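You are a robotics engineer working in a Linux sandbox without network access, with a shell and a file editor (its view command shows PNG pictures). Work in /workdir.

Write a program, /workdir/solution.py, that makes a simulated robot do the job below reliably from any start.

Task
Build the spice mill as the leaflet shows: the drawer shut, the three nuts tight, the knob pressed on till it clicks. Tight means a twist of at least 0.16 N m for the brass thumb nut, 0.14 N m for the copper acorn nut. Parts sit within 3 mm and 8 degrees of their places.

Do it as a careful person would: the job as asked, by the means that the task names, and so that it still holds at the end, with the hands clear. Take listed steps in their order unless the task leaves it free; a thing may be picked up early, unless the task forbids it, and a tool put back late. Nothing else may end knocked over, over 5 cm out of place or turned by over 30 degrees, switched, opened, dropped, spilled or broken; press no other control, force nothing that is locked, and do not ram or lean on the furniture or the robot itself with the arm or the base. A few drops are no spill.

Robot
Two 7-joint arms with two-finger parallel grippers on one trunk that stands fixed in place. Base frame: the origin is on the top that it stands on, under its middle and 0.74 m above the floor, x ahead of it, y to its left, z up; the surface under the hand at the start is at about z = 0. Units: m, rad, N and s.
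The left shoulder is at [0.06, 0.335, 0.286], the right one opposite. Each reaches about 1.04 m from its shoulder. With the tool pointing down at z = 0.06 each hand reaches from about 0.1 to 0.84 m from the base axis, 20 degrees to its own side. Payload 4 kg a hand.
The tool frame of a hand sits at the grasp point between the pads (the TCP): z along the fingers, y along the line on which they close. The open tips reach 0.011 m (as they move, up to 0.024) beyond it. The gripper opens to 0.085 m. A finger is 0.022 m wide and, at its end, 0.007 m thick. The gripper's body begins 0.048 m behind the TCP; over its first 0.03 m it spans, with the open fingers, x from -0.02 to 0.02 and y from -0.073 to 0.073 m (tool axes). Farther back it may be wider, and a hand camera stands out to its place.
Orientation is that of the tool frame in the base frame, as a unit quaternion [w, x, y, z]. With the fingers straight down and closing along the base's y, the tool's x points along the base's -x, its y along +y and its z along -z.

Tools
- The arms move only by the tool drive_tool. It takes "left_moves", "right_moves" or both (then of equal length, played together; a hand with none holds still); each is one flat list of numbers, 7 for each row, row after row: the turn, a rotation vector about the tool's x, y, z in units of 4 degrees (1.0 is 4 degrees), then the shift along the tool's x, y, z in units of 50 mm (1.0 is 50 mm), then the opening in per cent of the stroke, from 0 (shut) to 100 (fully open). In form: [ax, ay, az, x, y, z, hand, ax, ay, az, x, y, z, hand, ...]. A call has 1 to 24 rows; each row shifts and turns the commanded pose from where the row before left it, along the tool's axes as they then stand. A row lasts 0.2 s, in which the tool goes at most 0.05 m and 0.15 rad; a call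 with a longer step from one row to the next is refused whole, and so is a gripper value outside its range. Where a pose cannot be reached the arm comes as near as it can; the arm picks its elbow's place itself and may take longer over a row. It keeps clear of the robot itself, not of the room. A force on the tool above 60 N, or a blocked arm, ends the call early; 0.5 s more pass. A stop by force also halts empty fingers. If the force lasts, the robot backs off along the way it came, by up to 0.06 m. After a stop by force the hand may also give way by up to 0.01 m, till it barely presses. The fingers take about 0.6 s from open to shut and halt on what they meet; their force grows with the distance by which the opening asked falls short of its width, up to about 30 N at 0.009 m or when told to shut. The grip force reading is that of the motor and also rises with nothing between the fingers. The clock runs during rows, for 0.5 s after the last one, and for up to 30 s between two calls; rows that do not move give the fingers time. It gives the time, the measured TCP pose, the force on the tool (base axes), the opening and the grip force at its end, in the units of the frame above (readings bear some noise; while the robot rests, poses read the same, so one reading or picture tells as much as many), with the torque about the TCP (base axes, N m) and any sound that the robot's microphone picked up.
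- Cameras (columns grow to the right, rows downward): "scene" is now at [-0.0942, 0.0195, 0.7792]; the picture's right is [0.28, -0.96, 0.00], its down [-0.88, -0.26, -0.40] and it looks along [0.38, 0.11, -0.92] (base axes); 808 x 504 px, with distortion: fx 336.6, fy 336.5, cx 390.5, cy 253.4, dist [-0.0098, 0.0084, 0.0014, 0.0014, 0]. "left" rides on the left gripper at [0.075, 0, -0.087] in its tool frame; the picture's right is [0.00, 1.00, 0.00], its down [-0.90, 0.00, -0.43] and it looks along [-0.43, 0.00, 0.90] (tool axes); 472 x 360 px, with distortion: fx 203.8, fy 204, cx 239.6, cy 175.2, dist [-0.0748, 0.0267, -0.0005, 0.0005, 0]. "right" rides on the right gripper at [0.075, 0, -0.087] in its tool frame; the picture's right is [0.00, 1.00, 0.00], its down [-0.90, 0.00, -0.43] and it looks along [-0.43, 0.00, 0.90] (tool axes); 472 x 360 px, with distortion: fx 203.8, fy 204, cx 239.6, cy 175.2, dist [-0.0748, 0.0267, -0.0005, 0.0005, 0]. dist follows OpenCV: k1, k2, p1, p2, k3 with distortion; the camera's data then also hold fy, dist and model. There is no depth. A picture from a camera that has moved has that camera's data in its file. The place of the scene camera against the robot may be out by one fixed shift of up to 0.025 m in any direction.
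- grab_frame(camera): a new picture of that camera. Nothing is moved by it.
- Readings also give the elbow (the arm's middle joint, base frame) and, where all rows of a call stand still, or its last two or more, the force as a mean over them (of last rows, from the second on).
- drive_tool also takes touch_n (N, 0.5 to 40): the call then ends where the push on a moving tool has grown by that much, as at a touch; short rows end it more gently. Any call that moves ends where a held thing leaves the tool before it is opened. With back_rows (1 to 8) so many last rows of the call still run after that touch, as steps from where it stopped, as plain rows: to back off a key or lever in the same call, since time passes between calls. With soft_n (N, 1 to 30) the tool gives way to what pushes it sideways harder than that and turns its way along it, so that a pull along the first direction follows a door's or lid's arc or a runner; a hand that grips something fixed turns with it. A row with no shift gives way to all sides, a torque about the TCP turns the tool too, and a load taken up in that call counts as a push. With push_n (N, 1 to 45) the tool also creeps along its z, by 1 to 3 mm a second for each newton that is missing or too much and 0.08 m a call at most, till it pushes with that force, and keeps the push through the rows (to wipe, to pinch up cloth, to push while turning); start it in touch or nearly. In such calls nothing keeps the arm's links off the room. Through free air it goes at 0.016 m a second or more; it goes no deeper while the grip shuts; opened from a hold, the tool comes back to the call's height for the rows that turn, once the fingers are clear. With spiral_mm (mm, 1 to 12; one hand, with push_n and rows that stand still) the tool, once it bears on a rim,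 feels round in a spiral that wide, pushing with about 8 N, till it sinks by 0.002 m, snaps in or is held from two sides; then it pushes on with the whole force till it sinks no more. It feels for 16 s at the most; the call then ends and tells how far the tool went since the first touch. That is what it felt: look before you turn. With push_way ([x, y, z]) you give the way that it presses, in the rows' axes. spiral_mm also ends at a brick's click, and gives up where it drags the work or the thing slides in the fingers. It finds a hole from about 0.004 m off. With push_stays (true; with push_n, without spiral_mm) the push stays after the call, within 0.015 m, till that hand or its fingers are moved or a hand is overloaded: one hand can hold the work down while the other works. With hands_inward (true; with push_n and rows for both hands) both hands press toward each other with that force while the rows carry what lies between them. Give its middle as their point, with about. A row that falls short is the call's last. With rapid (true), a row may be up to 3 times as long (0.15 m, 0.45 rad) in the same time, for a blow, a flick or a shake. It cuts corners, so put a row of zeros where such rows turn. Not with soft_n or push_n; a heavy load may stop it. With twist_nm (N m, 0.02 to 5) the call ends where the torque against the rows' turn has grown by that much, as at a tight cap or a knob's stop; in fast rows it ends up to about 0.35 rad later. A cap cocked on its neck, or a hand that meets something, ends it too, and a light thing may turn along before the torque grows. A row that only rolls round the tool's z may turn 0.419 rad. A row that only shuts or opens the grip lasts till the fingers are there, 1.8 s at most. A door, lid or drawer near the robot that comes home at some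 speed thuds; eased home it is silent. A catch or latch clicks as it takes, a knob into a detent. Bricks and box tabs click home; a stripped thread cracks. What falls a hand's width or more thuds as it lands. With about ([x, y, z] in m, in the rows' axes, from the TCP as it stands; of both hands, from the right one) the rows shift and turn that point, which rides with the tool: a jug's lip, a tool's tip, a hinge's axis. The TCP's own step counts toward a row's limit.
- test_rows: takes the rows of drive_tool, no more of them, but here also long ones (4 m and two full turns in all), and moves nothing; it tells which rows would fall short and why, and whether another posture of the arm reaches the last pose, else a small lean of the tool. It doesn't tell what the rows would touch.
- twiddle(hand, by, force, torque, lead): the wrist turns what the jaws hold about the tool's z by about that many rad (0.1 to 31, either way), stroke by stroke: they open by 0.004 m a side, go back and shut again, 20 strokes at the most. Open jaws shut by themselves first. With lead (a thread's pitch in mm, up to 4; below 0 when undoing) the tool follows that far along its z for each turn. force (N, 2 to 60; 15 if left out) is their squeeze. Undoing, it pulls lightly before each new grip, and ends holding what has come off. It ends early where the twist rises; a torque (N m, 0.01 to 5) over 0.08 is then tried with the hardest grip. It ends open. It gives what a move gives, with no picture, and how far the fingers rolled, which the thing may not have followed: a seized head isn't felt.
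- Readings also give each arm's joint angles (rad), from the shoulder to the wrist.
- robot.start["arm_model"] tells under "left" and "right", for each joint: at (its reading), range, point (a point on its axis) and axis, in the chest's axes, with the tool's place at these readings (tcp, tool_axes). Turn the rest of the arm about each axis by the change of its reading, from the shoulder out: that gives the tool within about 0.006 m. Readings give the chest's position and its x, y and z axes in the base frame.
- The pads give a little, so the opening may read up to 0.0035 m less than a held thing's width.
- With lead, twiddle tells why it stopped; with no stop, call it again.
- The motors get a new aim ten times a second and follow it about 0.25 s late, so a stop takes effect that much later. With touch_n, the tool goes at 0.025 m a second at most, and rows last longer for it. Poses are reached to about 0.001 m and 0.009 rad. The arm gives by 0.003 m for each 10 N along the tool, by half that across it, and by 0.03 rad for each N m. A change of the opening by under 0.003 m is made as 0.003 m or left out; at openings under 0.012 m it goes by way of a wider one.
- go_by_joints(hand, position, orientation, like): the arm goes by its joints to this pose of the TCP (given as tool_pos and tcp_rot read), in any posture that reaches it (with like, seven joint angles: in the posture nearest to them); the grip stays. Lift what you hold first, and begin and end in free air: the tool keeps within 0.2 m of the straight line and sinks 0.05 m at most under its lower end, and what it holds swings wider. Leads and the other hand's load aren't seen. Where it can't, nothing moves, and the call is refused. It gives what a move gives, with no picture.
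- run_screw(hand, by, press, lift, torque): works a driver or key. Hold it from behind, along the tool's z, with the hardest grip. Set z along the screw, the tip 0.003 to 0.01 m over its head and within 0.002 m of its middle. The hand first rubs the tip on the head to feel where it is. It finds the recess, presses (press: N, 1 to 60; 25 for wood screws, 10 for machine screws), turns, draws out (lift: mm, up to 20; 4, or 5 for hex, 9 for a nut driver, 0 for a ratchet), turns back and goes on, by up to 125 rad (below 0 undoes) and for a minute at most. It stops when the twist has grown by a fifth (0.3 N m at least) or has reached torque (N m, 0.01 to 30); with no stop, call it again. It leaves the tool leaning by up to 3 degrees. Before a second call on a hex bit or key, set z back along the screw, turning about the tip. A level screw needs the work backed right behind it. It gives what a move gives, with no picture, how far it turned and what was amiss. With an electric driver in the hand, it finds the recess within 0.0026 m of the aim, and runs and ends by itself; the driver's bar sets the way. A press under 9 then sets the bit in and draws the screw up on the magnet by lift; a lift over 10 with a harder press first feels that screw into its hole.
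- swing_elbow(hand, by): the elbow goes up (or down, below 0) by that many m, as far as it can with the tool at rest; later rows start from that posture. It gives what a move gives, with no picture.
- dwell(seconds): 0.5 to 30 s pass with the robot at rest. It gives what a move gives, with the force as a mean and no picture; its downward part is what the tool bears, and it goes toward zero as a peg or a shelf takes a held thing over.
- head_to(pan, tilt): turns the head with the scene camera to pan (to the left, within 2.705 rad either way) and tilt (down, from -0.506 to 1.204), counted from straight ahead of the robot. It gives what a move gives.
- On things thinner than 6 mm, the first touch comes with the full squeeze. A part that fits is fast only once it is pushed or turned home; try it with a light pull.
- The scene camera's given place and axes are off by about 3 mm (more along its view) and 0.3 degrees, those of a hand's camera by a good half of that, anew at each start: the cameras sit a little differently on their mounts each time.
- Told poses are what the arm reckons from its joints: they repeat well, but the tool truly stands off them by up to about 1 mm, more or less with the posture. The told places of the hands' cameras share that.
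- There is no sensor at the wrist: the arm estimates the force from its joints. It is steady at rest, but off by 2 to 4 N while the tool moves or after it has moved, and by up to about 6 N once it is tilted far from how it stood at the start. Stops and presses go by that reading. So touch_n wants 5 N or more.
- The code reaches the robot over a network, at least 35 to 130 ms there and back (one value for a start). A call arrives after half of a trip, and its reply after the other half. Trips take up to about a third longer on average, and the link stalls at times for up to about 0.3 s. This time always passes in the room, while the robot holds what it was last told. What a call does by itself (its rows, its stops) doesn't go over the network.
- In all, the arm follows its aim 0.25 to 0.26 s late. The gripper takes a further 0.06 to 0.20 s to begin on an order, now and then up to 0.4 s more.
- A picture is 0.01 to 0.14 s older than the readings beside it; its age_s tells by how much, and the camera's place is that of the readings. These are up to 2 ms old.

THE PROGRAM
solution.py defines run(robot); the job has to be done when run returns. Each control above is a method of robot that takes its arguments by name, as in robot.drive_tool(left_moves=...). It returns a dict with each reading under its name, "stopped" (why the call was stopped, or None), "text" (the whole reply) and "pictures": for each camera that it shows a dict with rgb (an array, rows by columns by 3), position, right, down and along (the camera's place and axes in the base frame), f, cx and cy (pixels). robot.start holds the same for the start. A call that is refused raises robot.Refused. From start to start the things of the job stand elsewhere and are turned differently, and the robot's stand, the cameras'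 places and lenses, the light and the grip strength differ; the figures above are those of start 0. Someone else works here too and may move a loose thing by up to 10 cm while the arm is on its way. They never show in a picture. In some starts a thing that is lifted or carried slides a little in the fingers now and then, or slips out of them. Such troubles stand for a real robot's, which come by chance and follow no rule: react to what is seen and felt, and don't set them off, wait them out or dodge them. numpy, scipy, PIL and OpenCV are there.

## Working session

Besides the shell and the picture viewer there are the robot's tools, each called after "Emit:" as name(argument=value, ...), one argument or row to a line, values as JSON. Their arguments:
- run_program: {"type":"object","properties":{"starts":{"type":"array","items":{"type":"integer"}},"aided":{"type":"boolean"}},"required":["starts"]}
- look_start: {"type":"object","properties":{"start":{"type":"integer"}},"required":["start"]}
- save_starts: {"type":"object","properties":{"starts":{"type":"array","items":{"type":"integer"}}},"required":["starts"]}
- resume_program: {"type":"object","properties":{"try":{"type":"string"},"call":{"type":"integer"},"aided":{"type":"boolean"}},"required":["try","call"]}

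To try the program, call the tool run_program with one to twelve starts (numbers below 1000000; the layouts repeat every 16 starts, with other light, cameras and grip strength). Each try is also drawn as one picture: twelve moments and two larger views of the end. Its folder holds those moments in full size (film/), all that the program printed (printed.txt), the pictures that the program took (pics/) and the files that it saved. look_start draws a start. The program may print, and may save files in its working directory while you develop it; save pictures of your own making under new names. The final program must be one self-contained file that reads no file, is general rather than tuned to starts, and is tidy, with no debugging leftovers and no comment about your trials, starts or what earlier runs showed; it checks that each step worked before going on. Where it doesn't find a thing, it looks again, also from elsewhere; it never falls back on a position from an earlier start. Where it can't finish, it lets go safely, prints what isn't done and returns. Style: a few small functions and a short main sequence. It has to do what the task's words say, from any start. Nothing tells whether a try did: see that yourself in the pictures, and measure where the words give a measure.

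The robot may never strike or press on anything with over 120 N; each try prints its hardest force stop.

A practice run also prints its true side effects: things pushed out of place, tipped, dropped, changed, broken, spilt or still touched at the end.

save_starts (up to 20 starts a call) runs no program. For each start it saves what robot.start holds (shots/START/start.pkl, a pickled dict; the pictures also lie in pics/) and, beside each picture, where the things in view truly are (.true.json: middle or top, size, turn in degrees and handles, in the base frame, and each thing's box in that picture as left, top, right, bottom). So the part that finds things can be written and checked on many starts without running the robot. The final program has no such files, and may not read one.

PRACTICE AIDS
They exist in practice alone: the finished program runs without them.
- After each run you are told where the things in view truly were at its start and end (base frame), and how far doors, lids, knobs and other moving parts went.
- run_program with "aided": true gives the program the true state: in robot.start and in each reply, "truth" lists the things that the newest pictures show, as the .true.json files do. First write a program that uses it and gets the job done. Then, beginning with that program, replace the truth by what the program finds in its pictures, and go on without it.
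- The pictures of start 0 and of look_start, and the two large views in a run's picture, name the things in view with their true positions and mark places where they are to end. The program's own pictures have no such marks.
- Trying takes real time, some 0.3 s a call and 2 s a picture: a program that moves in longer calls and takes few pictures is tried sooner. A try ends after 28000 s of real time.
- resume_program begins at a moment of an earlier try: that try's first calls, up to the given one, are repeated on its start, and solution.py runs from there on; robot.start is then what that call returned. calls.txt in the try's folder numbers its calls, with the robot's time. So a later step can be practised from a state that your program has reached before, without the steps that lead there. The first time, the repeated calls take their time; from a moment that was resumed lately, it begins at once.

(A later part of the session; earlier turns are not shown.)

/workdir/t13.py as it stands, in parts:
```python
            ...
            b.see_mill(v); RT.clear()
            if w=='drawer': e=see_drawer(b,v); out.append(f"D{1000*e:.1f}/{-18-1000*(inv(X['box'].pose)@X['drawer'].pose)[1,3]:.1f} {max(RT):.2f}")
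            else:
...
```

```bash
cd /workdir && sed -i 's/{max(RT):.2f}/{max(RT,default=0):.2f}/' harness.py && cat lg.sh why.sh st.py rs.py; ls runs | tail -15; python st.py 032 ring
```

```text
#!/bin/sh
# lg.sh run start from to  (call numbers)
awk -v a=$3 -v b=$4 '{n=substr($1,2)+0; if(n>=a&&n<=b)print}' /workdir/runs/$1_start$2/log.txt | sed "s/  */ /g; s/stopped in row//; s/the force on the tool changed.*/touch/; s/drive_tool //; s/\[ /[/g; s/'//g" | cut -c1-${5:-200}
#!/bin/sh
# why.sh run pattern lines
for f in $(ls -v /workdir/runs/$1*/log.txt); do grep -B${3:-3} "PRINT.*$2" $f | sed "s/^/$(echo $f | sed 's/.*start\([0-9]*\).*/\1/') /; s/  */ /g; s/stopped in row//; s/the force on the tool changed.*/touch/" | cut -c1-175; done
import sys,re,glob
for f in sorted(glob.glob(f'runs/{sys.argv[1]}_start*/log.txt'),key=lambda f:int(re.search(r'start(\d+)',f)[1])):
    out=[];step=''
    for l in open(f):
        if 'STEP' in l: step=l.split('STEP')[1].strip(); first=True
        m=re.search(r'lower left (\S+) tilt (\d+)',l)
        if m and any(k in step for k in sys.argv[2:]):
            if first: out.append('| '+step[:12]+f' t{m[2]}'); first=False
            out.append(m[1])
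        if 'put_down [' in l and any(k in step for k in sys.argv[2:]): out.append('(down)')
        if 'find_on_mill' in l and any(k in step for k in sys.argv[2:]): out.append('(fom)')
        if 'WIDE' in l and any(k in step for k in sys.argv[2:]): out.append('(WIDE)')
    print(re.search(r'start(\d+)',f)[1],*out)
"""rs.py RUNDIR 'first step' nsteps [attempts] : solution.py that resumes at that step"""
import sys,pickle,os
d=pickle.load(open(f'runs/{sys.argv[1]}/log.pkl','rb')); n,things,hands=d['marks'][sys.argv[2]]
open('x1.py','w').write(f'''
MOUNTS={ {h:m.tolist() for h,m in d['mounts'].items()} }
def camera_mount(p): return np.array(MOUNTS[p])
_init2=Bench.__init__
def init2(self,robot):
    robot.start=dict(robot.start,pictures={{'left':'left','right':'right'}}); SPY.n={n}
    _init2(self,robot); self.fixed=[]
    for k,p,g in {things}: getattr(self,g).append(Thing(k,np.array(p)))
    for h,s in zip(self.hands,{[tuple(map(float,h)) for h in hands]}): h.parked,h.home,h.asked=bool(s[0]),s[1],s[2]
Bench.__init__=init2
i=[s[0] for s in STEPS].index({sys.argv[2]!r}); STEPS=STEPS[i:i+{sys.argv[3]}]
''')
os.system('./build.sh x1.py')
if len(sys.argv)>4:
    s=open('solution.py').read().replace('for again in range(7)',f'for again in range({sys.argv[4]})'); open('solution.py','w').write(s)
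print('call',n)
029_start20
030_start20
031_start20
032_start34
032_start35
032_start36
032_start37
032_start40
032_start41
032_start42
032_start44
032_start46
032_start47
032_start51
032_start56
34 | burr ring in t30 10.0 11.6 11.2 11.8 -0.5
35 | burr ring in t15 0.9
36
37 | burr ring in t50 -2.0 (down) -0.1
40
41 | burr ring in t30 -0.1
42 | burr ring in t30 11.4 13.9 0.2
44 | burr ring in t15 1.2
46 | burr ring in t30 7.9 11.6 10.2 11.5 7.1 11.5 6.3 9.0 10.6 4.4 4.4 10.7 4.3 10.4 11.1 3.3 12.1 8.6 8.2 8.7 7.3 7.8 4.3 4.7 2.2 (fom) (fom) 9.6 13.2 8.8 12.7 8.7 12.5 8.5 12.6 8.2 13.3 6.5 13.5 10.1 13.0 11.5 13.2 9.5 10.8 6.4 10.7 8.5 12.9 4.5 13.5 8.8 13.7 10.1 13.5 13.4 13.3 12.4 13.2 12.7 13.1 1.5 (down) 10.2 11.8 10.8 11.3 -0.8
47 | burr ring in t30 -0.1
51 | burr ring in t15 0.2
56
```

```bash
cd /workdir && grep -n "STEP\|PRINT" runs/032_start46/log.txt | cut -c1-140 | head -30; grep -n "STEP\|PRINT" runs/032_start47/log.txt | cut -c1-140 | head -12
```

```text
1:[0 0s p-1] STEP table found
2:[4 20s p-1] STEP parts found
14:[139 309s p25] STEP box stood ready
29:[207 411s p35] STEP drawer in and shut
39:[255 489s p41] STEP spindle in
49:[289 550s p45] STEP burr ring in
108:[457 742s p52] PRINT burr ring in: the ring lies askew
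190:[818 1328s p84] PRINT burr ring in: the ring did not go on
215:[947 1560s p101] STEP hopper on
227:[987 1622s p105] STEP first pillar on
237:[1018 1669s p109] STEP second pillar on
246:[1044 1702s p113] STEP bridge on
256:[1070 1742s p117] STEP first thumb nut on
272:[1115 1823s p121] STEP first thumb nut tight
311:[1197 2048s p122] STEP second thumb nut on
333:[1265 2155s p130] STEP second thumb nut tight
363:[1340 2366s p131] STEP crank on
374:[1378 2427s p135] STEP acorn nut on
397:[1466 2572s p146] STEP acorn nut tight
436:[1551 2804s p147] STEP crank along the box
443:[1578 2846s p150] STEP knob on
462:[1631 2914s p158] STEP knob clicked home
467:[1641 2931s p159] STEP crank still along the box
470:[1645 2935s p160] STEP drawer still shut
1:[0 0s p-1] STEP table found
2:[4 21s p-1] STEP parts found
6:[63 152s p10] STEP box stood ready
22:[145 275s p20] STEP drawer in and shut
39:[227 402s p30] STEP spindle in
45:[245 432s p32] PRINT spindle in: the right arm was held up on its way
63:[342 633s p47] PRINT spindle in: the right arm was held up on its way
79:[439 833s p62] PRINT spindle in: the right arm was held up on its way
97:[567 1082s p84] STEP burr ring in
107:[600 1133s p88] STEP hopper on
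117:[628 1174s p92] STEP first pillar on
127:[667 1240s p96] STEP second pillar on
```

```bash
cd /workdir && cat src/b_shapes.py src/c_sight.py
```

```text
# ---------------------------------------------------------------- shapes

CORNERS = [(1, 1), (-1, 1), (-1, -1), (1, -1)]


def loft(section, rings, x=0, y=0):
    """A solid as a grid of corners: the section scaled to each ring (half x, half y, z)."""
    return np.array([[(x + a * u, y + b * v, z) for u, v in section] for a, b, z in rings]) / 1000


def lathe(*profile, x=0, y=0):
    angles = np.arange(24) * np.pi / 12
    circle = 1.006 * np.c_[np.cos(angles), np.sin(angles)]
    return loft(circle, [(r, r, z) for r, z in profile], x, y)


def rod(radius, foot, top, x=0, y=0):
    return lathe((0, foot), (radius, foot), (radius, top), (0, top), x=x, y=y)


def block(wide, deep, foot, top, x=0, y=0, wall=0):
    """A block, or with a wall an open tray."""
    a, b = wide / 2, deep / 2
    lid = [(a - wall, b - wall, top), (a - wall, b - wall, wall), (0, 0, wall)] if wall else [(0, 0, top)]
    return loft(CORNERS, [(0, 0, foot), (a, b, foot), (a, b, top)] + lid, x, y)


def solid_edges(grid):
    """Each edge as its two ends and the normals of the two faces that meet there."""
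    ahead = np.roll(grid, -1, 1)
    normal = unit(np.cross(ahead[1:] - grid[:-1], grid[1:] - ahead[:-1]))
    return np.concatenate([np.stack([grid[1:], ahead[1:], normal, np.roll(normal, -1, 0)], 2),
                           np.stack([grid[:-1], grid[1:], normal, np.roll(normal, 1, 1)], 2)]).reshape(-1, 4, 3)


def edge_samples(solids, lines, spacing):
    """The edges cut into short stretches. Drawn lines get opposite normals, and so always show."""
    edges = [edge for grid in solids for edge in solid_edges(grid)]
    edges += [np.array([a, b, (1, 1, 1), (-1, -1, -1)]) / 1000 for line in lines for a, b in zip(line, line[1:])]
    for a, b, left, right in edges:
        count = int(np.ceil(norm(b - a) / spacing))
        for i in range(count):
            yield a + (b - a) * (i + 0.5) / count, (b - a) / count, left, right


def quads(grid):
    ahead = np.roll(grid, -1, 1)
    return np.stack([grid[:-1], ahead[:-1], ahead[1:], grid[1:]], 2).reshape(-1, 4, 3)


def surface(faces, spacing):
    """Points all over the faces."""
    points = []
    for a, b, c, d in faces:
        across, up = (2 + int(length / spacing) for length in (max(norm(b - a), norm(c - d)), norm(d - a)))
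        points.append(np.linspace(np.linspace(a, b, across), np.linspace(d, c, across), up).reshape(-1, 3))
    points = np.concatenate(points)
    return points[np.unique(np.round(points * 2 / spacing), axis=0, return_index=True)[1]]


def hidden(points, eye, triangles):
    """Which points lie behind one of the triangles, seen from the eye."""
    corners = triangles - eye
    corners = corners[np.linalg.det(corners) < -1e-13]
    weights = np.float32(points - eye) @ np.float32(inv(corners).transpose(2, 1, 0))
    return ((weights.min(0) > 0) & (weights.sum(0) > 1.006)).any(1)


class Shape:
    def __init__(self, *solids, lines=(), spacing=0.002):
        faces = np.reshape([face for grid in solids for face in quads(grid)], (-1, 4, 3))
        self.triangles = np.concatenate([faces[:, [0, 1, 2]], faces[:, [0, 2, 3]]])
        self.edges = np.array(list(edge_samples(solids, lines, 1.5 * spacing)))
        self.points = surface(faces, spacing) if solids else self.edges[:, 0]
        self.middle = (self.points.min(0) + self.points.max(0)) / 2
        self.round = len(solids) == 1 and solids[0].shape[1] > 4
        self.ends = np.array([self.points.min(0), self.points.max(0)]) * (not self.round, not self.round, 1)
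        self.radius = norm(self.points - self.middle, axis=1).max()

    def outline(self, eye):
        """Points, stretches and weights of the outlines and creases seen from the eye."""
        point, stretch, left, right = self.edges.transpose(1, 0, 2)
        shown = [((eye - point) * normal).sum(1) > 0 for normal in (left, right)]
        crease = shown[0] & shown[1] & ((left * right).sum(1) < 0.4)
        weight = (shown[0] != shown[1]) + 0.4 * crease
        keep = np.flatnonzero(weight)
        keep = keep[~hidden(point[keep], eye, self.triangles)]
        return point[keep], stretch[keep], weight[keep]


POSTS = [(60, 330), (60, -330), (-10, 0)]
SHEET = moved(turn('x', 62), block(420, 297, 0, 2, y=150))
PILLAR_HALF = [(3.6, 0), (8.5, 0), (8.5, 2), (6, 7), (6, 11.5), (8, 19)]
OPEN_FINGER = np.array([
    [(10.76, 49.48, -25), (10.61, 49.28, 6)], [(10.7, 44.05, -25), (10.7, 44.05, 6)],
    [(6, 42.66, 10.74), (-6, 42.66, 10.74)], [(-10.71, 42.73, 5), (-10.76, 42.64, -25)],
    [(9.19, 8.26, -48), (9.05, 15.52, -48)], [(5.5, 0.77, -47.92), (8.93, 7.47, -48)],
    [(19.52, 29.68, -48.97), (19.5, 20.4, -59.88)], [(19.47, 36.7, -58), (19.49, 31.29, -64.41)],
    [(13.31, 71.26, -47.91), (13.62, 71.64, -41.67)]])
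SHAPES = {
    'open hand': Shape(lines=[*OPEN_FINGER, *OPEN_FINGER * (1, -1, 1)], spacing=0.001),
    'box': Shape(block(132, 113, 0, 8), block(117, 100, 8, 62), block(127, 107, 62, 72), rod(20, 71.9, 72.1),
                 rod(3, 72, 127, x=50), rod(3, 72, 127, x=-50)),
    'drawer': Shape(block(56, 89, 0, 32, y=11.5, wall=4), block(68, 6, 0, 39, y=-36),
                    moved(turn('x', 90), lathe((0, 39), (3, 39), (3, 47), (7, 50), (7, 53), (4, 56), (0, 56), y=20))),
    'spindle': Shape(lathe((0, 0), (2.5, 1.5), (2.5, 8), (14.6, 8), (13.1, 15), (9.2, 22.7), (5.9, 28.5), (4.6, 28.5),
                           (4.6, 97), (4.2, 106), (3, 106), (3, 111), (0, 113))),
    'ring': Shape(lathe((16.3, 0), (18.8, 0), (18.8, 11.5), (24.1, 11.5), (24.1, 22), (16.55, 22), (16.3, 0))),
    'hopper': Shape(lathe((24.5, 0), (27, 0), (27, 10), (32, 22), (35.5, 33), (35.5, 37), (33.5, 37), (30, 22),
                          (25, 10), (16.5, 9), (16.5, 7), (24.5, 7), (24.5, 0))),
    'pillar': Shape(lathe(*PILLAR_HALF, *[(r, 41 - z) for r, z in PILLAR_HALF[::-1]], (3.6, 0))),
    'bridge': Shape(*[lathe((r, 0), (10, 0), (10, 8), (r, 8), (r, 0), x=x) for x, r in ((-50, 3.7), (0, 6), (50, 3.7))],
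                    block(36, 13.5, 0, 7, x=25), block(36, 13.5, 0, 7, x=-25)),
    'thumb nut': Shape(lathe((0, 9), (3, 9), (3, 0), (8, 0), (8, 4.3), (11.3, 4.3), (11.3, 12), (10.2, 14.3), (0, 15.2))),
    'crank': Shape(block(18, 18, 0, 9), block(58, 12, 0, 6, x=37), rod(9, 0, 9, x=72), rod(3, 9, 24, x=72),
                   lines=3 * [[(3.75 * u, 3.75 * v, 9.2) for u, v in CORNERS + CORNERS[:1]]]),
    'acorn nut': Shape(lathe((0, 9), (3, 9), (3, 0), (10, 0), (10, 11.5), (9.3, 13.2), (7.7, 19), (4.5, 22.7), (0, 24))),
    'knob': Shape(lathe((0, 0), (8.2, 0), (8.2, 6.7), (11, 12.5), (13.8, 18.2), (13.8, 23), (12.3, 26.2), (7, 30), (0, 31.2))),
    'board': Shape(block(170, 140, 0, 8), block(7, 80, 8, 18, x=-45, y=-25), block(7, 80, 8, 18, x=20, y=-25),
                   rod(17, 8, 22, x=50, y=45), spacing=0.003),
    'leaflet': Shape(SHEET, spacing=0.004),
    'robot': Shape(*[rod(55, 0, 400, x, y) for x, y in POSTS], spacing=0.005),
}


# ---------------------------------------------------------------- sight

class View:
    """A picture with its camera, and a field that tells how strong edges are and how they run."""

    def __init__(self, picture):
        self.pose = np.eye(4)
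        self.pose[:3] = np.array([picture[key] for key in ('right', 'down', 'along', 'position')]).T
        self.focal, self.centre = picture['f'] + 1j * picture['fy'], picture['cx'] + 1j * picture['cy']
        self.lens = picture['dist'][:4]
        self.free = np.pad(np.ones(np.subtract(picture['rgb'].shape[:2], 6), np.uint8), 3)
        light = np.log(cv2.GaussianBlur(np.float32(picture['rgb']), (0, 0), 0.6) + 25)
        self.colour = light @ np.float32([[1 / 3, 1, 0], [1 / 3, -1, 1], [1 / 3, 0, -1]])
        slope = (cv2.Scharr(self.colour, -1, 1, 0) + 1j * cv2.Scharr(self.colour, -1, 0, 1)) / 32
        field = (slope ** 2).sum(2)
        strength = np.sqrt(abs(field))
        field /= (cv2.dilate(strength, np.ones((3, 3))) + 2 * np.median(strength) + 0.004) ** 2
        self.field = np.dstack([field.real, field.imag])

    def pixels(self, points):
        """Where the points show, as column + i row."""
        x, y, z = np.moveaxis((points - place(self.pose)) @ self.pose[:3, :3], -1, 0)
        ray = (x + 1j * y) / np.maximum(z, 1e-3)
        k1, k2, p1, p2 = self.lens
        square = np.minimum(abs(ray) ** 2, 4)
        ray = ray * (1 + k1 * square + k2 * square ** 2) + 2 * square * (p2 + 1j * p1) + ray ** 2 * (p2 - 1j * p1)
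        return self.centre + ray.real * self.focal.real + 1j * ray.imag * self.focal.imag

    def clear_of(self, faces):
        """The part of the picture that none of these faces covers."""
        clear, pixels = np.ones_like(self.free), self.pixels(faces).round()
        for face in np.int32(np.dstack([pixels.real, pixels.imag])):
            cv2.fillConvexPoly(clear, face, 0)
        return clear


def sample(image, pixels):
    pixels = np.atleast_2d(pixels)
    return cv2.remap(image, np.float32(pixels.real), np.float32(pixels.imag), cv2.INTER_LINEAR)


@dataclass(eq=False)
class Thing:
    kind: str
    pose: np.ndarray

    @property
    def shape(self):
        return SHAPES[self.kind]

    @property
    def middle(self):
        return moved(self.pose, self.shape.middle)[0]

    @property
    def tipped(self):
        return tilt(self.pose) > 25 and self.kind != 'spindle'

    @property
    def points(self):
        return moved(self.pose, self.shape.points)

    @property
    def triangles(self):
        return moved(self.pose, self.shape.triangles)

    def shown(self, views, others):
        """How many pixels of its edges the views should show."""
        return sum(expected_edges(self, view, others)[2].sum() for view in views)


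def expected_edges(thing, view, others):
    """The thing's edges that the view should show: points, directions in the picture, weights."""
    eye = place(view.pose)
    point, stretch, weight = thing.shape.outline(moved(inv(thing.pose), eye)[0])
    point, end = moved(thing.pose, point), moved(thing.pose, point + stretch)
    keep = sample(view.free, view.pixels(point) + np.c_[[0, 2, -2, 2j, -2j]]).all(0)
    sight = unit(thing.middle - eye)
    for other in others:
        if other is not thing and norm(np.cross(other.middle - eye, sight)) < thing.shape.radius + other.shape.radius:
            keep &= ~hidden(point, eye, other.triangles)
    run = view.pixels(end[keep]) - view.pixels(point[keep]) + 1e-9
    return point[keep], run / abs(run), weight[keep] * abs(run)


def matcher(things, views, others, frame):
    """A function that rates small motions of the things (in the frame) by how well the edges then meet."""
    probes = frame @ motion(1e-4 * np.eye(6)) @ inv(frame)
    terms = []
    for view in views:
        point, run, weight = map(np.concatenate, zip(*[expected_edges(thing, view, others) for thing in things]))
        if len(point):
            pixels = view.pixels(point)
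            rates = (view.pixels(moved(probes, point)) - pixels) / 1e-4
            terms.append((view, np.complex64(pixels), np.complex64(rates), np.complex64(-weight * run.conj() ** 2)))
    length = sum(abs(wanted).sum() for *_, wanted in terms) + 15

    def rate(steps):
        return sum(((sample(view.field, pixels + np.complex64(steps) @ rates).view(np.complex64)[..., 0] @ wanted).real
                    for view, pixels, rates, wanted in terms), np.zeros(len(steps))) / length
    return rate


def align(things, views, leeway, others=(), frame=None, tries=1500):
    """The motion, within about the leeway, that best lays the things on the pictures; and its rating."""
    frame = shift(*things[0].middle) if frame is None else frame
    rate, chance = matcher(things, views, others, frame), np.random.default_rng(0)
    best, count = np.zeros((1, 6)), tries
    for spread in (0.6, 0.3, 0.2, 0.12, 0.07, 0.04, 0.02):
        steps = np.r_[best, chance.choice(best, count) + chance.normal(0, spread, (count, 6)) * np.sign(leeway)]
        rating = rate(steps * leeway) - 0.01 * (steps ** 2).sum(1)
        best, count = steps[np.argsort(-rating)[:12]], min(tries // 4, 250)
    return frame @ motion(best[0] * leeway) @ inv(frame), rating.max()


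def fit(thing, views, leeway, **options):
    """Lays one thing on the pictures and returns the rating."""
    change, rating = align([thing], views, np.array(leeway), **options)
    thing.pose = change @ thing.pose
    return rating


def camera_mount(picture):
    """Where a hand's camera sits in the tool's frame, told by how the open fingers show in it."""
    view, hand = View(picture), Thing('open hand', SAME)
    view.pose = shift(0.075, 0, -0.087) @ turn('y', -25.5) @ turn('z', 90)
    for leeway, tries in (((4, 4, 7, 0, 0, 0), 12000), ((1, 1, 1, 5, 5, 5), 1500), ((0.5, 0.5, 0.5, 4, 4, 4), 1500)):
        fit(hand, [view], np.array(leeway) / 1000, tries=tries)
    return inv(hand.pose) @ view.pose
```

```bash
cd /workdir && ./lg.sh 032 46 289 460 150 | head -40; echo ...; ./lg.sh 032 46 461 680 150 | head -32; echo ...;  ./lg.sh 032 46 819 947 150
```

```text
[289 550s p45] see_mill 0.44 err [-1.1 -0.3 -1.1] yaw 0.6
[289 550s p45] fit_part spindle 0.39 moved [-0.1 0.5 0.3] 0.0 err [-2.2 0.2 0.1]
[289 550s p45] STEP burr ring in
[300 574s p46] pick ring 0.44 moved [-0.7 -0. 0. ] 0.0 err [-0.2 0.1 -0.7]
[304 577s p47] pick ring 0.47 moved [-0.7 -0.2 0. ] 0.0 err [-0.9 -0.1 -0.7]
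[312 586s p47] pick ring left cost 6.6 tilt 30 w 0.0488 F 24.5 [0.3605 0.3446 0.0564]
[317 596s p48] carry ring 0.43 moved [0.1 0.2 0.2] 0.0 err [0.7 1.1 -1.1]
[317 596s p48] see_mill 0.45 err [0.1 -1. -0.5] yaw 0.3
[322 606s p48] left {touch_n: 6} [0.3995, -0.0254, 0.1051] [-0.1, -0.3, -0.6] 0.0488  12 (left hand): touch
[322 606s p48] lower left 7.9 tilt 30
[327 611s p48] left {touch_n: 6} [0.395, -0.0226, 0.1088] [0.2, -0.9, -2.0] 0.0484  5 (left hand): touch
[327 611s p48] lower left 11.6 tilt 30
[332 616s p48] left {touch_n: 6} [0.4007, -0.0251, 0.1074] [0.6, -0.9, -2.0] 0.0484  5 (left hand): touch
[332 616s p48] lower left 10.2 tilt 30
[338 621s p48] left {touch_n: 6} [0.3949, -0.0222, 0.1087] [-0.2, 0.7, -0.8] 0.0484  6 (left hand): touch
[338 621s p48] lower left 11.5 tilt 30
[344 627s p48] left {touch_n: 6} [0.4001, -0.0228, 0.1043] [0.7, -0.1, -0.4] 0.0484  6 (left hand): touch
[344 627s p48] lower left 7.1 tilt 30
[349 631s p48] left {touch_n: 6} [0.3949, -0.0226, 0.1087] [0.1, 0.2, 0.3] 0.0484  4 (left hand): touch
[349 631s p48] lower left 11.5 tilt 30
[354 636s p48] left {touch_n: 6} [0.3991, -0.0235, 0.1035] [1.3, 0.4, -2.8] 0.0484  7 (left hand): touch
[354 636s p48] lower left 6.3 tilt 30
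[358 640s p48] left {touch_n: 6} [0.3957, -0.0224, 0.1062] [0.8, -0.4, -3.1] 0.0484  6 (left hand): touch
[358 640s p48] lower left 9.0 tilt 30
[363 645s p48] left {touch_n: 6} [0.3972, -0.0255, 0.1078] [1.2, 0.6, -1.0] 0.0484  4 (left hand): touch
[363 645s p48] lower left 10.6 tilt 30
[367 650s p48] left {touch_n: 6} [0.395, -0.0227, 0.1016] [0.8, 0.0, 0.0] 0.0484  8 (left hand): touch
[367 650s p48] lower left 4.4 tilt 30
[373 655s p48] left {touch_n: 6} [0.3994, -0.0252, 0.1016] [-0.5, 1.7, 0.9] 0.0484  4 (left hand): touch
[373 655s p48] lower left 4.4 tilt 30
[377 659s p48] left {touch_n: 6} [0.3952, -0.0228, 0.1079] [1.2, -0.6, -1.1] 0.0484  4 (left hand): touch
[377 659s p48] lower left 10.7 tilt 30
[381 663s p48] left {touch_n: 6} [0.3996, -0.0253, 0.1015] [-0.8, 0.2, 0.3] 0.0484  7 (left hand): touch
[381 663s p48] lower left 4.3 tilt 30
[385 667s p48] left {touch_n: 6} [0.3952, -0.0224, 0.1076] [0.6, 1.0, -1.6] 0.0484  4 (left hand): touch
[385 667s p48] lower left 10.4 tilt 30
[390 672s p48] left {touch_n: 6} [0.4022, -0.025, 0.1083] [-0.1, 1.1, -1.8] 0.0484  5 (left hand): touch
[390 672s p48] lower left 11.1 tilt 30
[394 676s p48] left {touch_n: 6} [0.395, -0.0224, 0.1005] [0.8, -0.3, -1.6] 0.0484  8 (left hand): touch
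[394 676s p48] lower left 3.3 tilt 30
...
[508 836s p60] survey leaflet 0.46 moved [0.6 1. 0. ] 0.3 
[526 903s p62] joints swing_elbow right [0.454, 0.096, -0.796, 2.243, -0.023, 1.011, -0.461]
[530 906s p63] joints swing_elbow right [0.45, 0.098, -0.796, 2.243, -0.028, 1.016, -0.445]
[555 950s p68] joints swing_elbow right [1.477, 0.353, -0.035, 1.756, 0.014, 1.033, -0.204]
[589 1010s p75] survey leaflet 0.42 moved [-0.5 -0.3 0. ] 0.1 
[609 1082s p78] inspect hopper tilt 0 err [-0.7 0.8 -1.2]
[624 1111s p81] find_on_mill ring [0.1 -2. 5.4] err [-0.3 0.5 -1.1] tilt 13.5/13
[624 1111s p81] survey 14
[635 1137s p82] pick ring 0.36 moved [-0.4 0.2 0. ] 2.1 err [-0.7 0.7 -1.1] tilt 13.5/13
[639 1140s p83] pick ring 0.30 moved [0.6 0.9 0. ] 0.6 err [-0.1 1.6 -1.1] tilt 13.5/13
[644 1146s p83] pick ring left cost 10.2 tilt 28 w 0.0488 F 25.1 [0.3906 -0.0341 0.1172]
[649 1158s p84] carry ring 0.35 moved [-0. 0.6 -0.2] 0.0 err [0.1 -1.8 -0.5] tilt 0.1/4
[649 1158s p84] see_mill 0.41 err [1.2 0.1 -0.5] yaw 0.4
[653 1169s p84] left {touch_n: 6} [0.3976, -0.0115, 0.1049] [0.0, 1.8, -0.9] 0.0484  11 (left hand): touch
[653 1169s p84] lower left 9.6 tilt 15
[659 1174s p84] left {touch_n: 6} [0.4022, -0.0115, 0.1085] [-0.5, 0.7, -1.7] 0.0484  5 (left hand): touch
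[659 1174s p84] lower left 13.2 tilt 15
[663 1178s p84] left {touch_n: 6} [0.399, -0.012, 0.1041] [-0.3, 0.5, -0.8] 0.0484  6 (left hand): touch
[663 1178s p84] lower left 8.8 tilt 15
[667 1182s p84] left {touch_n: 6} [0.4022, -0.0117, 0.108] [-0.5, 2.0, 0.5] 0.0484  5 (left hand): touch
[667 1182s p84] lower left 12.7 tilt 15
[672 1187s p84] left {touch_n: 6} [0.3988, -0.0106, 0.104] [-0.6, 1.9, 0.3] 0.0484  6 (left hand): touch
[672 1187s p84] lower left 8.7 tilt 15
[678 1193s p84] left {touch_n: 6} [0.4016, -0.0117, 0.1078] [-1.4, 0.7, 0.5] 0.0484  5 (left hand): touch
[678 1193s p84] lower left 12.5 tilt 15
...
[824 1340s p85] carry ring 0.17 moved [0.1 -0.8 -0.5] 0.0 err [0.2 0.6 -2.8] tilt 0.2/16
[827 1343s p85] left {touch_n: 6} [0.1255, -0.1001, 0.0373] [-0.3, 1.5, 0.7] 0.0484  5 (left hand): touch
[827 1343s p85] lower left 1.5 tilt 15
[831 1347s p86] put_down ring 0.42 moved [-1. -0.6 0. ] 0.3 err [0.1 -0.7 0. ]
[831 1347s p86] put_down [0.125 -0.0921 0. ]
[880 1445s p94] survey leaflet 0.48 moved [0.3 -0.3 0. ] 0.0 
[894 1488s p97] inspect thumb nut tilt 0 err [0.5 0.1 -1.3]
[894 1488s p97] survey 14
[905 1512s p98] pick ring 0.43 moved [-0.1 0.9 0. ] 0.0 err [0. 0. -0.6]
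[909 1515s p99] pick ring 0.46 moved [-0. 0.7 0. ] 0.0 err [-0. 0.8 -0.6]
[916 1522s p99] pick ring left cost 6.6 tilt 30 w 0.0484 F 24.4 [0.1243 -0.0947 0.0571]
[920 1528s p100] carry ring 0.46 moved [0. -0.5 0.4] 0.0 err [0.2 0.4 -0.3]
[920 1528s p100] see_mill 0.45 err [0.7 -0.6 -0.3] yaw 0.1
[924 1537s p100] left {touch_n: 6} [0.3942, -0.0201, 0.1077] [-0.1, 1.3, -1.3] 0.0484  11 (left hand): touch
[924 1537s p100] lower left 10.2 tilt 30
[929 1542s p100] left {touch_n: 6} [0.3883, -0.02, 0.1092] [0.3, 0.6, -0.8] 0.0484  5 (left hand): touch
[929 1542s p100] lower left 11.8 tilt 30
[934 1547s p100] left {touch_n: 6} [0.3951, -0.0195, 0.1083] [0.0, 2.2, -1.4] 0.0484  5 (left hand): touch
[934 1547s p100] lower left 10.8 tilt 30
[939 1552s p100] left {touch_n: 6} [0.3884, -0.0198, 0.1087] [-1.2, 1.4, -0.7] 0.0484  6 (left hand): touch
[939 1552s p100] lower left 11.3 tilt 30
[943 1556s p100] lower left -0.8 tilt 30
[947 1560s p101] see_mill 0.35 err [0.9 -0.7 -0.3] yaw 0.0
[947 1560s p101] fit_part ring 0.38 moved [0.3 0. 0.1] 0.0 err [0.2 -0.7 0.3]
[947 1560s p101] STEP hopper on
```

```bash
cd /workdir && ./lg.sh 032 47 227 250 190; echo; ./lg.sh 032 47 330 343 190; echo; ./lg.sh 032 47 525 567 190; sed -n '238,247p' runs/032_start47/calls.txt | cut -c1-200
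```

```text
[227 402s p30] see_mill 0.47 err [-0.2 -1.1 -0.5] yaw -0.3
[227 402s p30] see_drawer 0.3 err [0.1 -0.3 -0.5] yaw -0.3
[227 402s p30] STEP spindle in
[233 415s p31] pick spindle 0.30 moved [-2. -2.1 0. ] 3.4 err [-1.7 -1.1 -0.8] tilt 97.8/97
[237 419s p32] pick spindle 0.29 moved [0.7 1.6 0. ] 1.3 err [-1. 0.5 -0.8] tilt 97.8/97
[242 424s p32] pick spindle right cost 8.7 tilt 38 w 0.0096 F 26.1 [0.1993 -0.0891 0.0463]
[244 430s p32] drift right [-0.119, 0.876, -0.843, 2.0, -0.531, 0.592, 1.056]
[245 432s p32] right {} [0.2896, 0.0546, 0.1816] [-2.0, -1.3, 0.8] 0.0096  3 (right hand): the arm was blocked; the commanded pose is now the measured one 
[245 432s p32] PRINT spindle in: the right arm was held up on its way
[248 436s p32] joints swing_elbow right [0.339, 0.604, -0.161, 1.976, -1.037, 1.016, 1.56]

[331 616s p46] pick spindle 0.34 moved [4.4 -0.4 0. ] 4.2 err [0.5 -0.6 -2.4] tilt 99.2/97
[335 620s p47] pick spindle 0.37 moved [-0.7 -0.5 0. ] 0.4 err [-0.2 -1.1 -2.4] tilt 99.2/97
[339 625s p47] pick spindle right cost 10.4 tilt 9 w 0.0096 F 26.1 [0.1461 -0.0726 0.046 ]
[341 631s p47] drift right [-0.04, 1.421, -1.087, 1.396, -0.145, 1.241, 1.569]
[342 633s p47] right {} [0.3138, 0.0951, 0.1653] [-2.4, -1.9, -1.2] 0.0096  4 (right hand): the arm was blocked (upper arm on something outside); the commanded p 
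[342 633s p47] PRINT spindle in: the right arm was held up on its way

[539 1036s p80] inspect spindle tilt 96 err [-0.5 -0. -0.1] tilt 96.2/97
[539 1036s p80] survey 14
[545 1052s p81] pick spindle 0.38 moved [0.5 0.7 0. ] 0.9 err [0. 0.6 -0.1] tilt 96.2/97
[549 1055s p82] pick spindle 0.35 moved [1.2 0.4 -0. ] 0.8 err [1.2 1. -0.1] tilt 96.2/97
[553 1061s p82] pick spindle right cost 9.8 tilt 39 w 0.01 F 25.6 [0.1507 0.1359 0.049 ]
[558 1070s p83] carry spindle 0.31 moved [-0.9 1.6 -1.1] 0.9 err [-1. 0.7 -0.1]
[558 1070s p83] see_mill 0.43 err [0.1 -0.5 -0.4] yaw -0.3
[563 1077s p83] lower left -0.1 tilt 61
[567 1082s p84] see_mill 0.44 err [-0.1 -0.1 -0.4] yaw -0.4
[567 1082s p84] fit_part spindle 0.30 moved [-0.1 0. 1.4] 0.0 err [-0.2 0.9 2. ]
[567 1082s p84] STEP burr ring in
238 420.1 s drive_tool
239 421.3 s drive_tool
240 422.1 s drive_tool
241 423.1 s drive_tool
242 424.3 s drive_tool
243 425.1 s drive_tool
244 430.5 s drive_tool
245 431.8 s drive_tool
246 432.6 s drive_tool
247 433.6 s drive_tool
```

```bash
cd /workdir && grep -n "blocked" runs/0[23]*/log.txt | cut -c1-330; ls runs/032_start47 runs/032_start47/film; ./lg.sh 032 47 425 445 250; ./lg.sh 032 47 339 350 250
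```

```text
runs/026_start27/log.txt:180:[736 1627s p93]    drive_tool left {} [0.4827, 0.1974, 0.3147] [1.6, 1.1, 0.6] 0.0848 stopped in row 15 (left hand): the arm was blocked (forearm on something outside); the commanded pos  
runs/026_start27/log.txt:182:[741 1632s p93]    drive_tool left {} [0.481, 0.1971, 0.322] [0.1, 2.4, -0.1] 0.0848 stopped in row 3 (left hand): the arm was blocked (forearm on something outside); the commanded pose  
runs/026_start27/log.txt:184:[746 1636s p93]    drive_tool left {} [0.4801, 0.2002, 0.3278] [2.0, 2.0, 0.4] 0.0848 stopped in row 3 (left hand): the arm was blocked (forearm on something outside); the commanded pose  
runs/026_start27/log.txt:186:[751 1641s p93]    drive_tool left {} [0.4795, 0.2018, 0.3335] [1.6, 2.0, -0.1] 0.0848 stopped in row 3 (left hand): the arm was blocked (forearm on something outside); the commanded pose  
runs/026_start27/log.txt:188:[756 1645s p93]    drive_tool left {} [0.4787, 0.203, 0.3382] [1.7, 1.6, -0.6] 0.0848 stopped in row 3 (left hand): the arm was blocked (forearm on something outside); the commanded pose  
runs/026_start27/log.txt:191:[761 1650s p93]    drive_tool left {} [0.478, 0.2039, 0.3413] [1.9, 1.1, -0.3] 0.0848 stopped in row 3 (left hand): the arm was blocked (forearm on something outside); the commanded pose  
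runs/032_start47/log.txt:44:[245 432s p32]    drive_tool right {} [0.2896, 0.0546, 0.1816] [-2.0, -1.3, 0.8] 0.0096 stopped in row 3 (right hand): the arm was blocked; the commanded pose is now the measured one    
runs/032_start47/log.txt:62:[342 633s p47]    drive_tool right {} [0.3138, 0.0951, 0.1653] [-2.4, -1.9, -1.2] 0.0096 stopped in row 4 (right hand): the arm was blocked (upper arm on something outside); the commanded p    
runs/032_start47/log.txt:78:[439 833s p62]    drive_tool right {} [0.2893, 0.1151, 0.21] [-2.5, -3.3, -1.3] 0.0096 stopped in row 9 (right hand): the arm was blocked (upper arm on something outside); the commanded p    
runs/032_start47:
calls.txt
film
film.png
log.pkl
log.txt
pics
printed.txt
solution.py

runs/032_start47/film:
00_0s.png
01_57s.png
02_163s.png
03_266s.png
04_414s.png
05_631s.png
06_959s.png
07_1186s.png
08_1466s.png
09_1806s.png
10_2479s.png
11_2751s.png
[428 816s p61] pick spindle 0.35 moved [2.1 0.1 0. ] 2.8 err [0.7 -0.5 -2.3] tilt 100.1/97
[432 819s p62] pick spindle 0.39 moved [-0.6 0.5 -0. ] 0.4 err [0.2 -0.1 -2.3] tilt 100.1/97
[436 824s p62] pick spindle right cost 13.2 tilt 10 w 0.0096 F 26.0 [0.1434 0.1271 0.0461]
[439 833s p62] right {} [0.2893, 0.1151, 0.21] [-2.5, -3.3, -1.3] 0.0096  9 (right hand): the arm was blocked (upper arm on something outside); the commanded p 
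[439 833s p62] PRINT spindle in: the right arm was held up on its way
[442 838s p62] joints swing_elbow right [0.337, 1.049, -0.274, 1.513, -1.016, 1.536, 2.377]
[339 625s p47] pick spindle right cost 10.4 tilt 9 w 0.0096 F 26.1 [0.1461 -0.0726 0.046 ]
[341 631s p47] drift right [-0.04, 1.421, -1.087, 1.396, -0.145, 1.241, 1.569]
[342 633s p47] right {} [0.3138, 0.0951, 0.1653] [-2.4, -1.9, -1.2] 0.0096  4 (right hand): the arm was blocked (upper arm on something outside); the commanded p 
[342 633s p47] PRINT spindle in: the right arm was held up on its way
[345 639s p47] joints swing_elbow right [0.405, 1.038, -0.08, 1.45, -1.049, 1.676, 2.328]
[349 647s p48] carry spindle 0.25 moved [0.3 -2.2 -1.3] 0.3 err [-0.2 -2.2 -2.7] tilt 97.3/95
```

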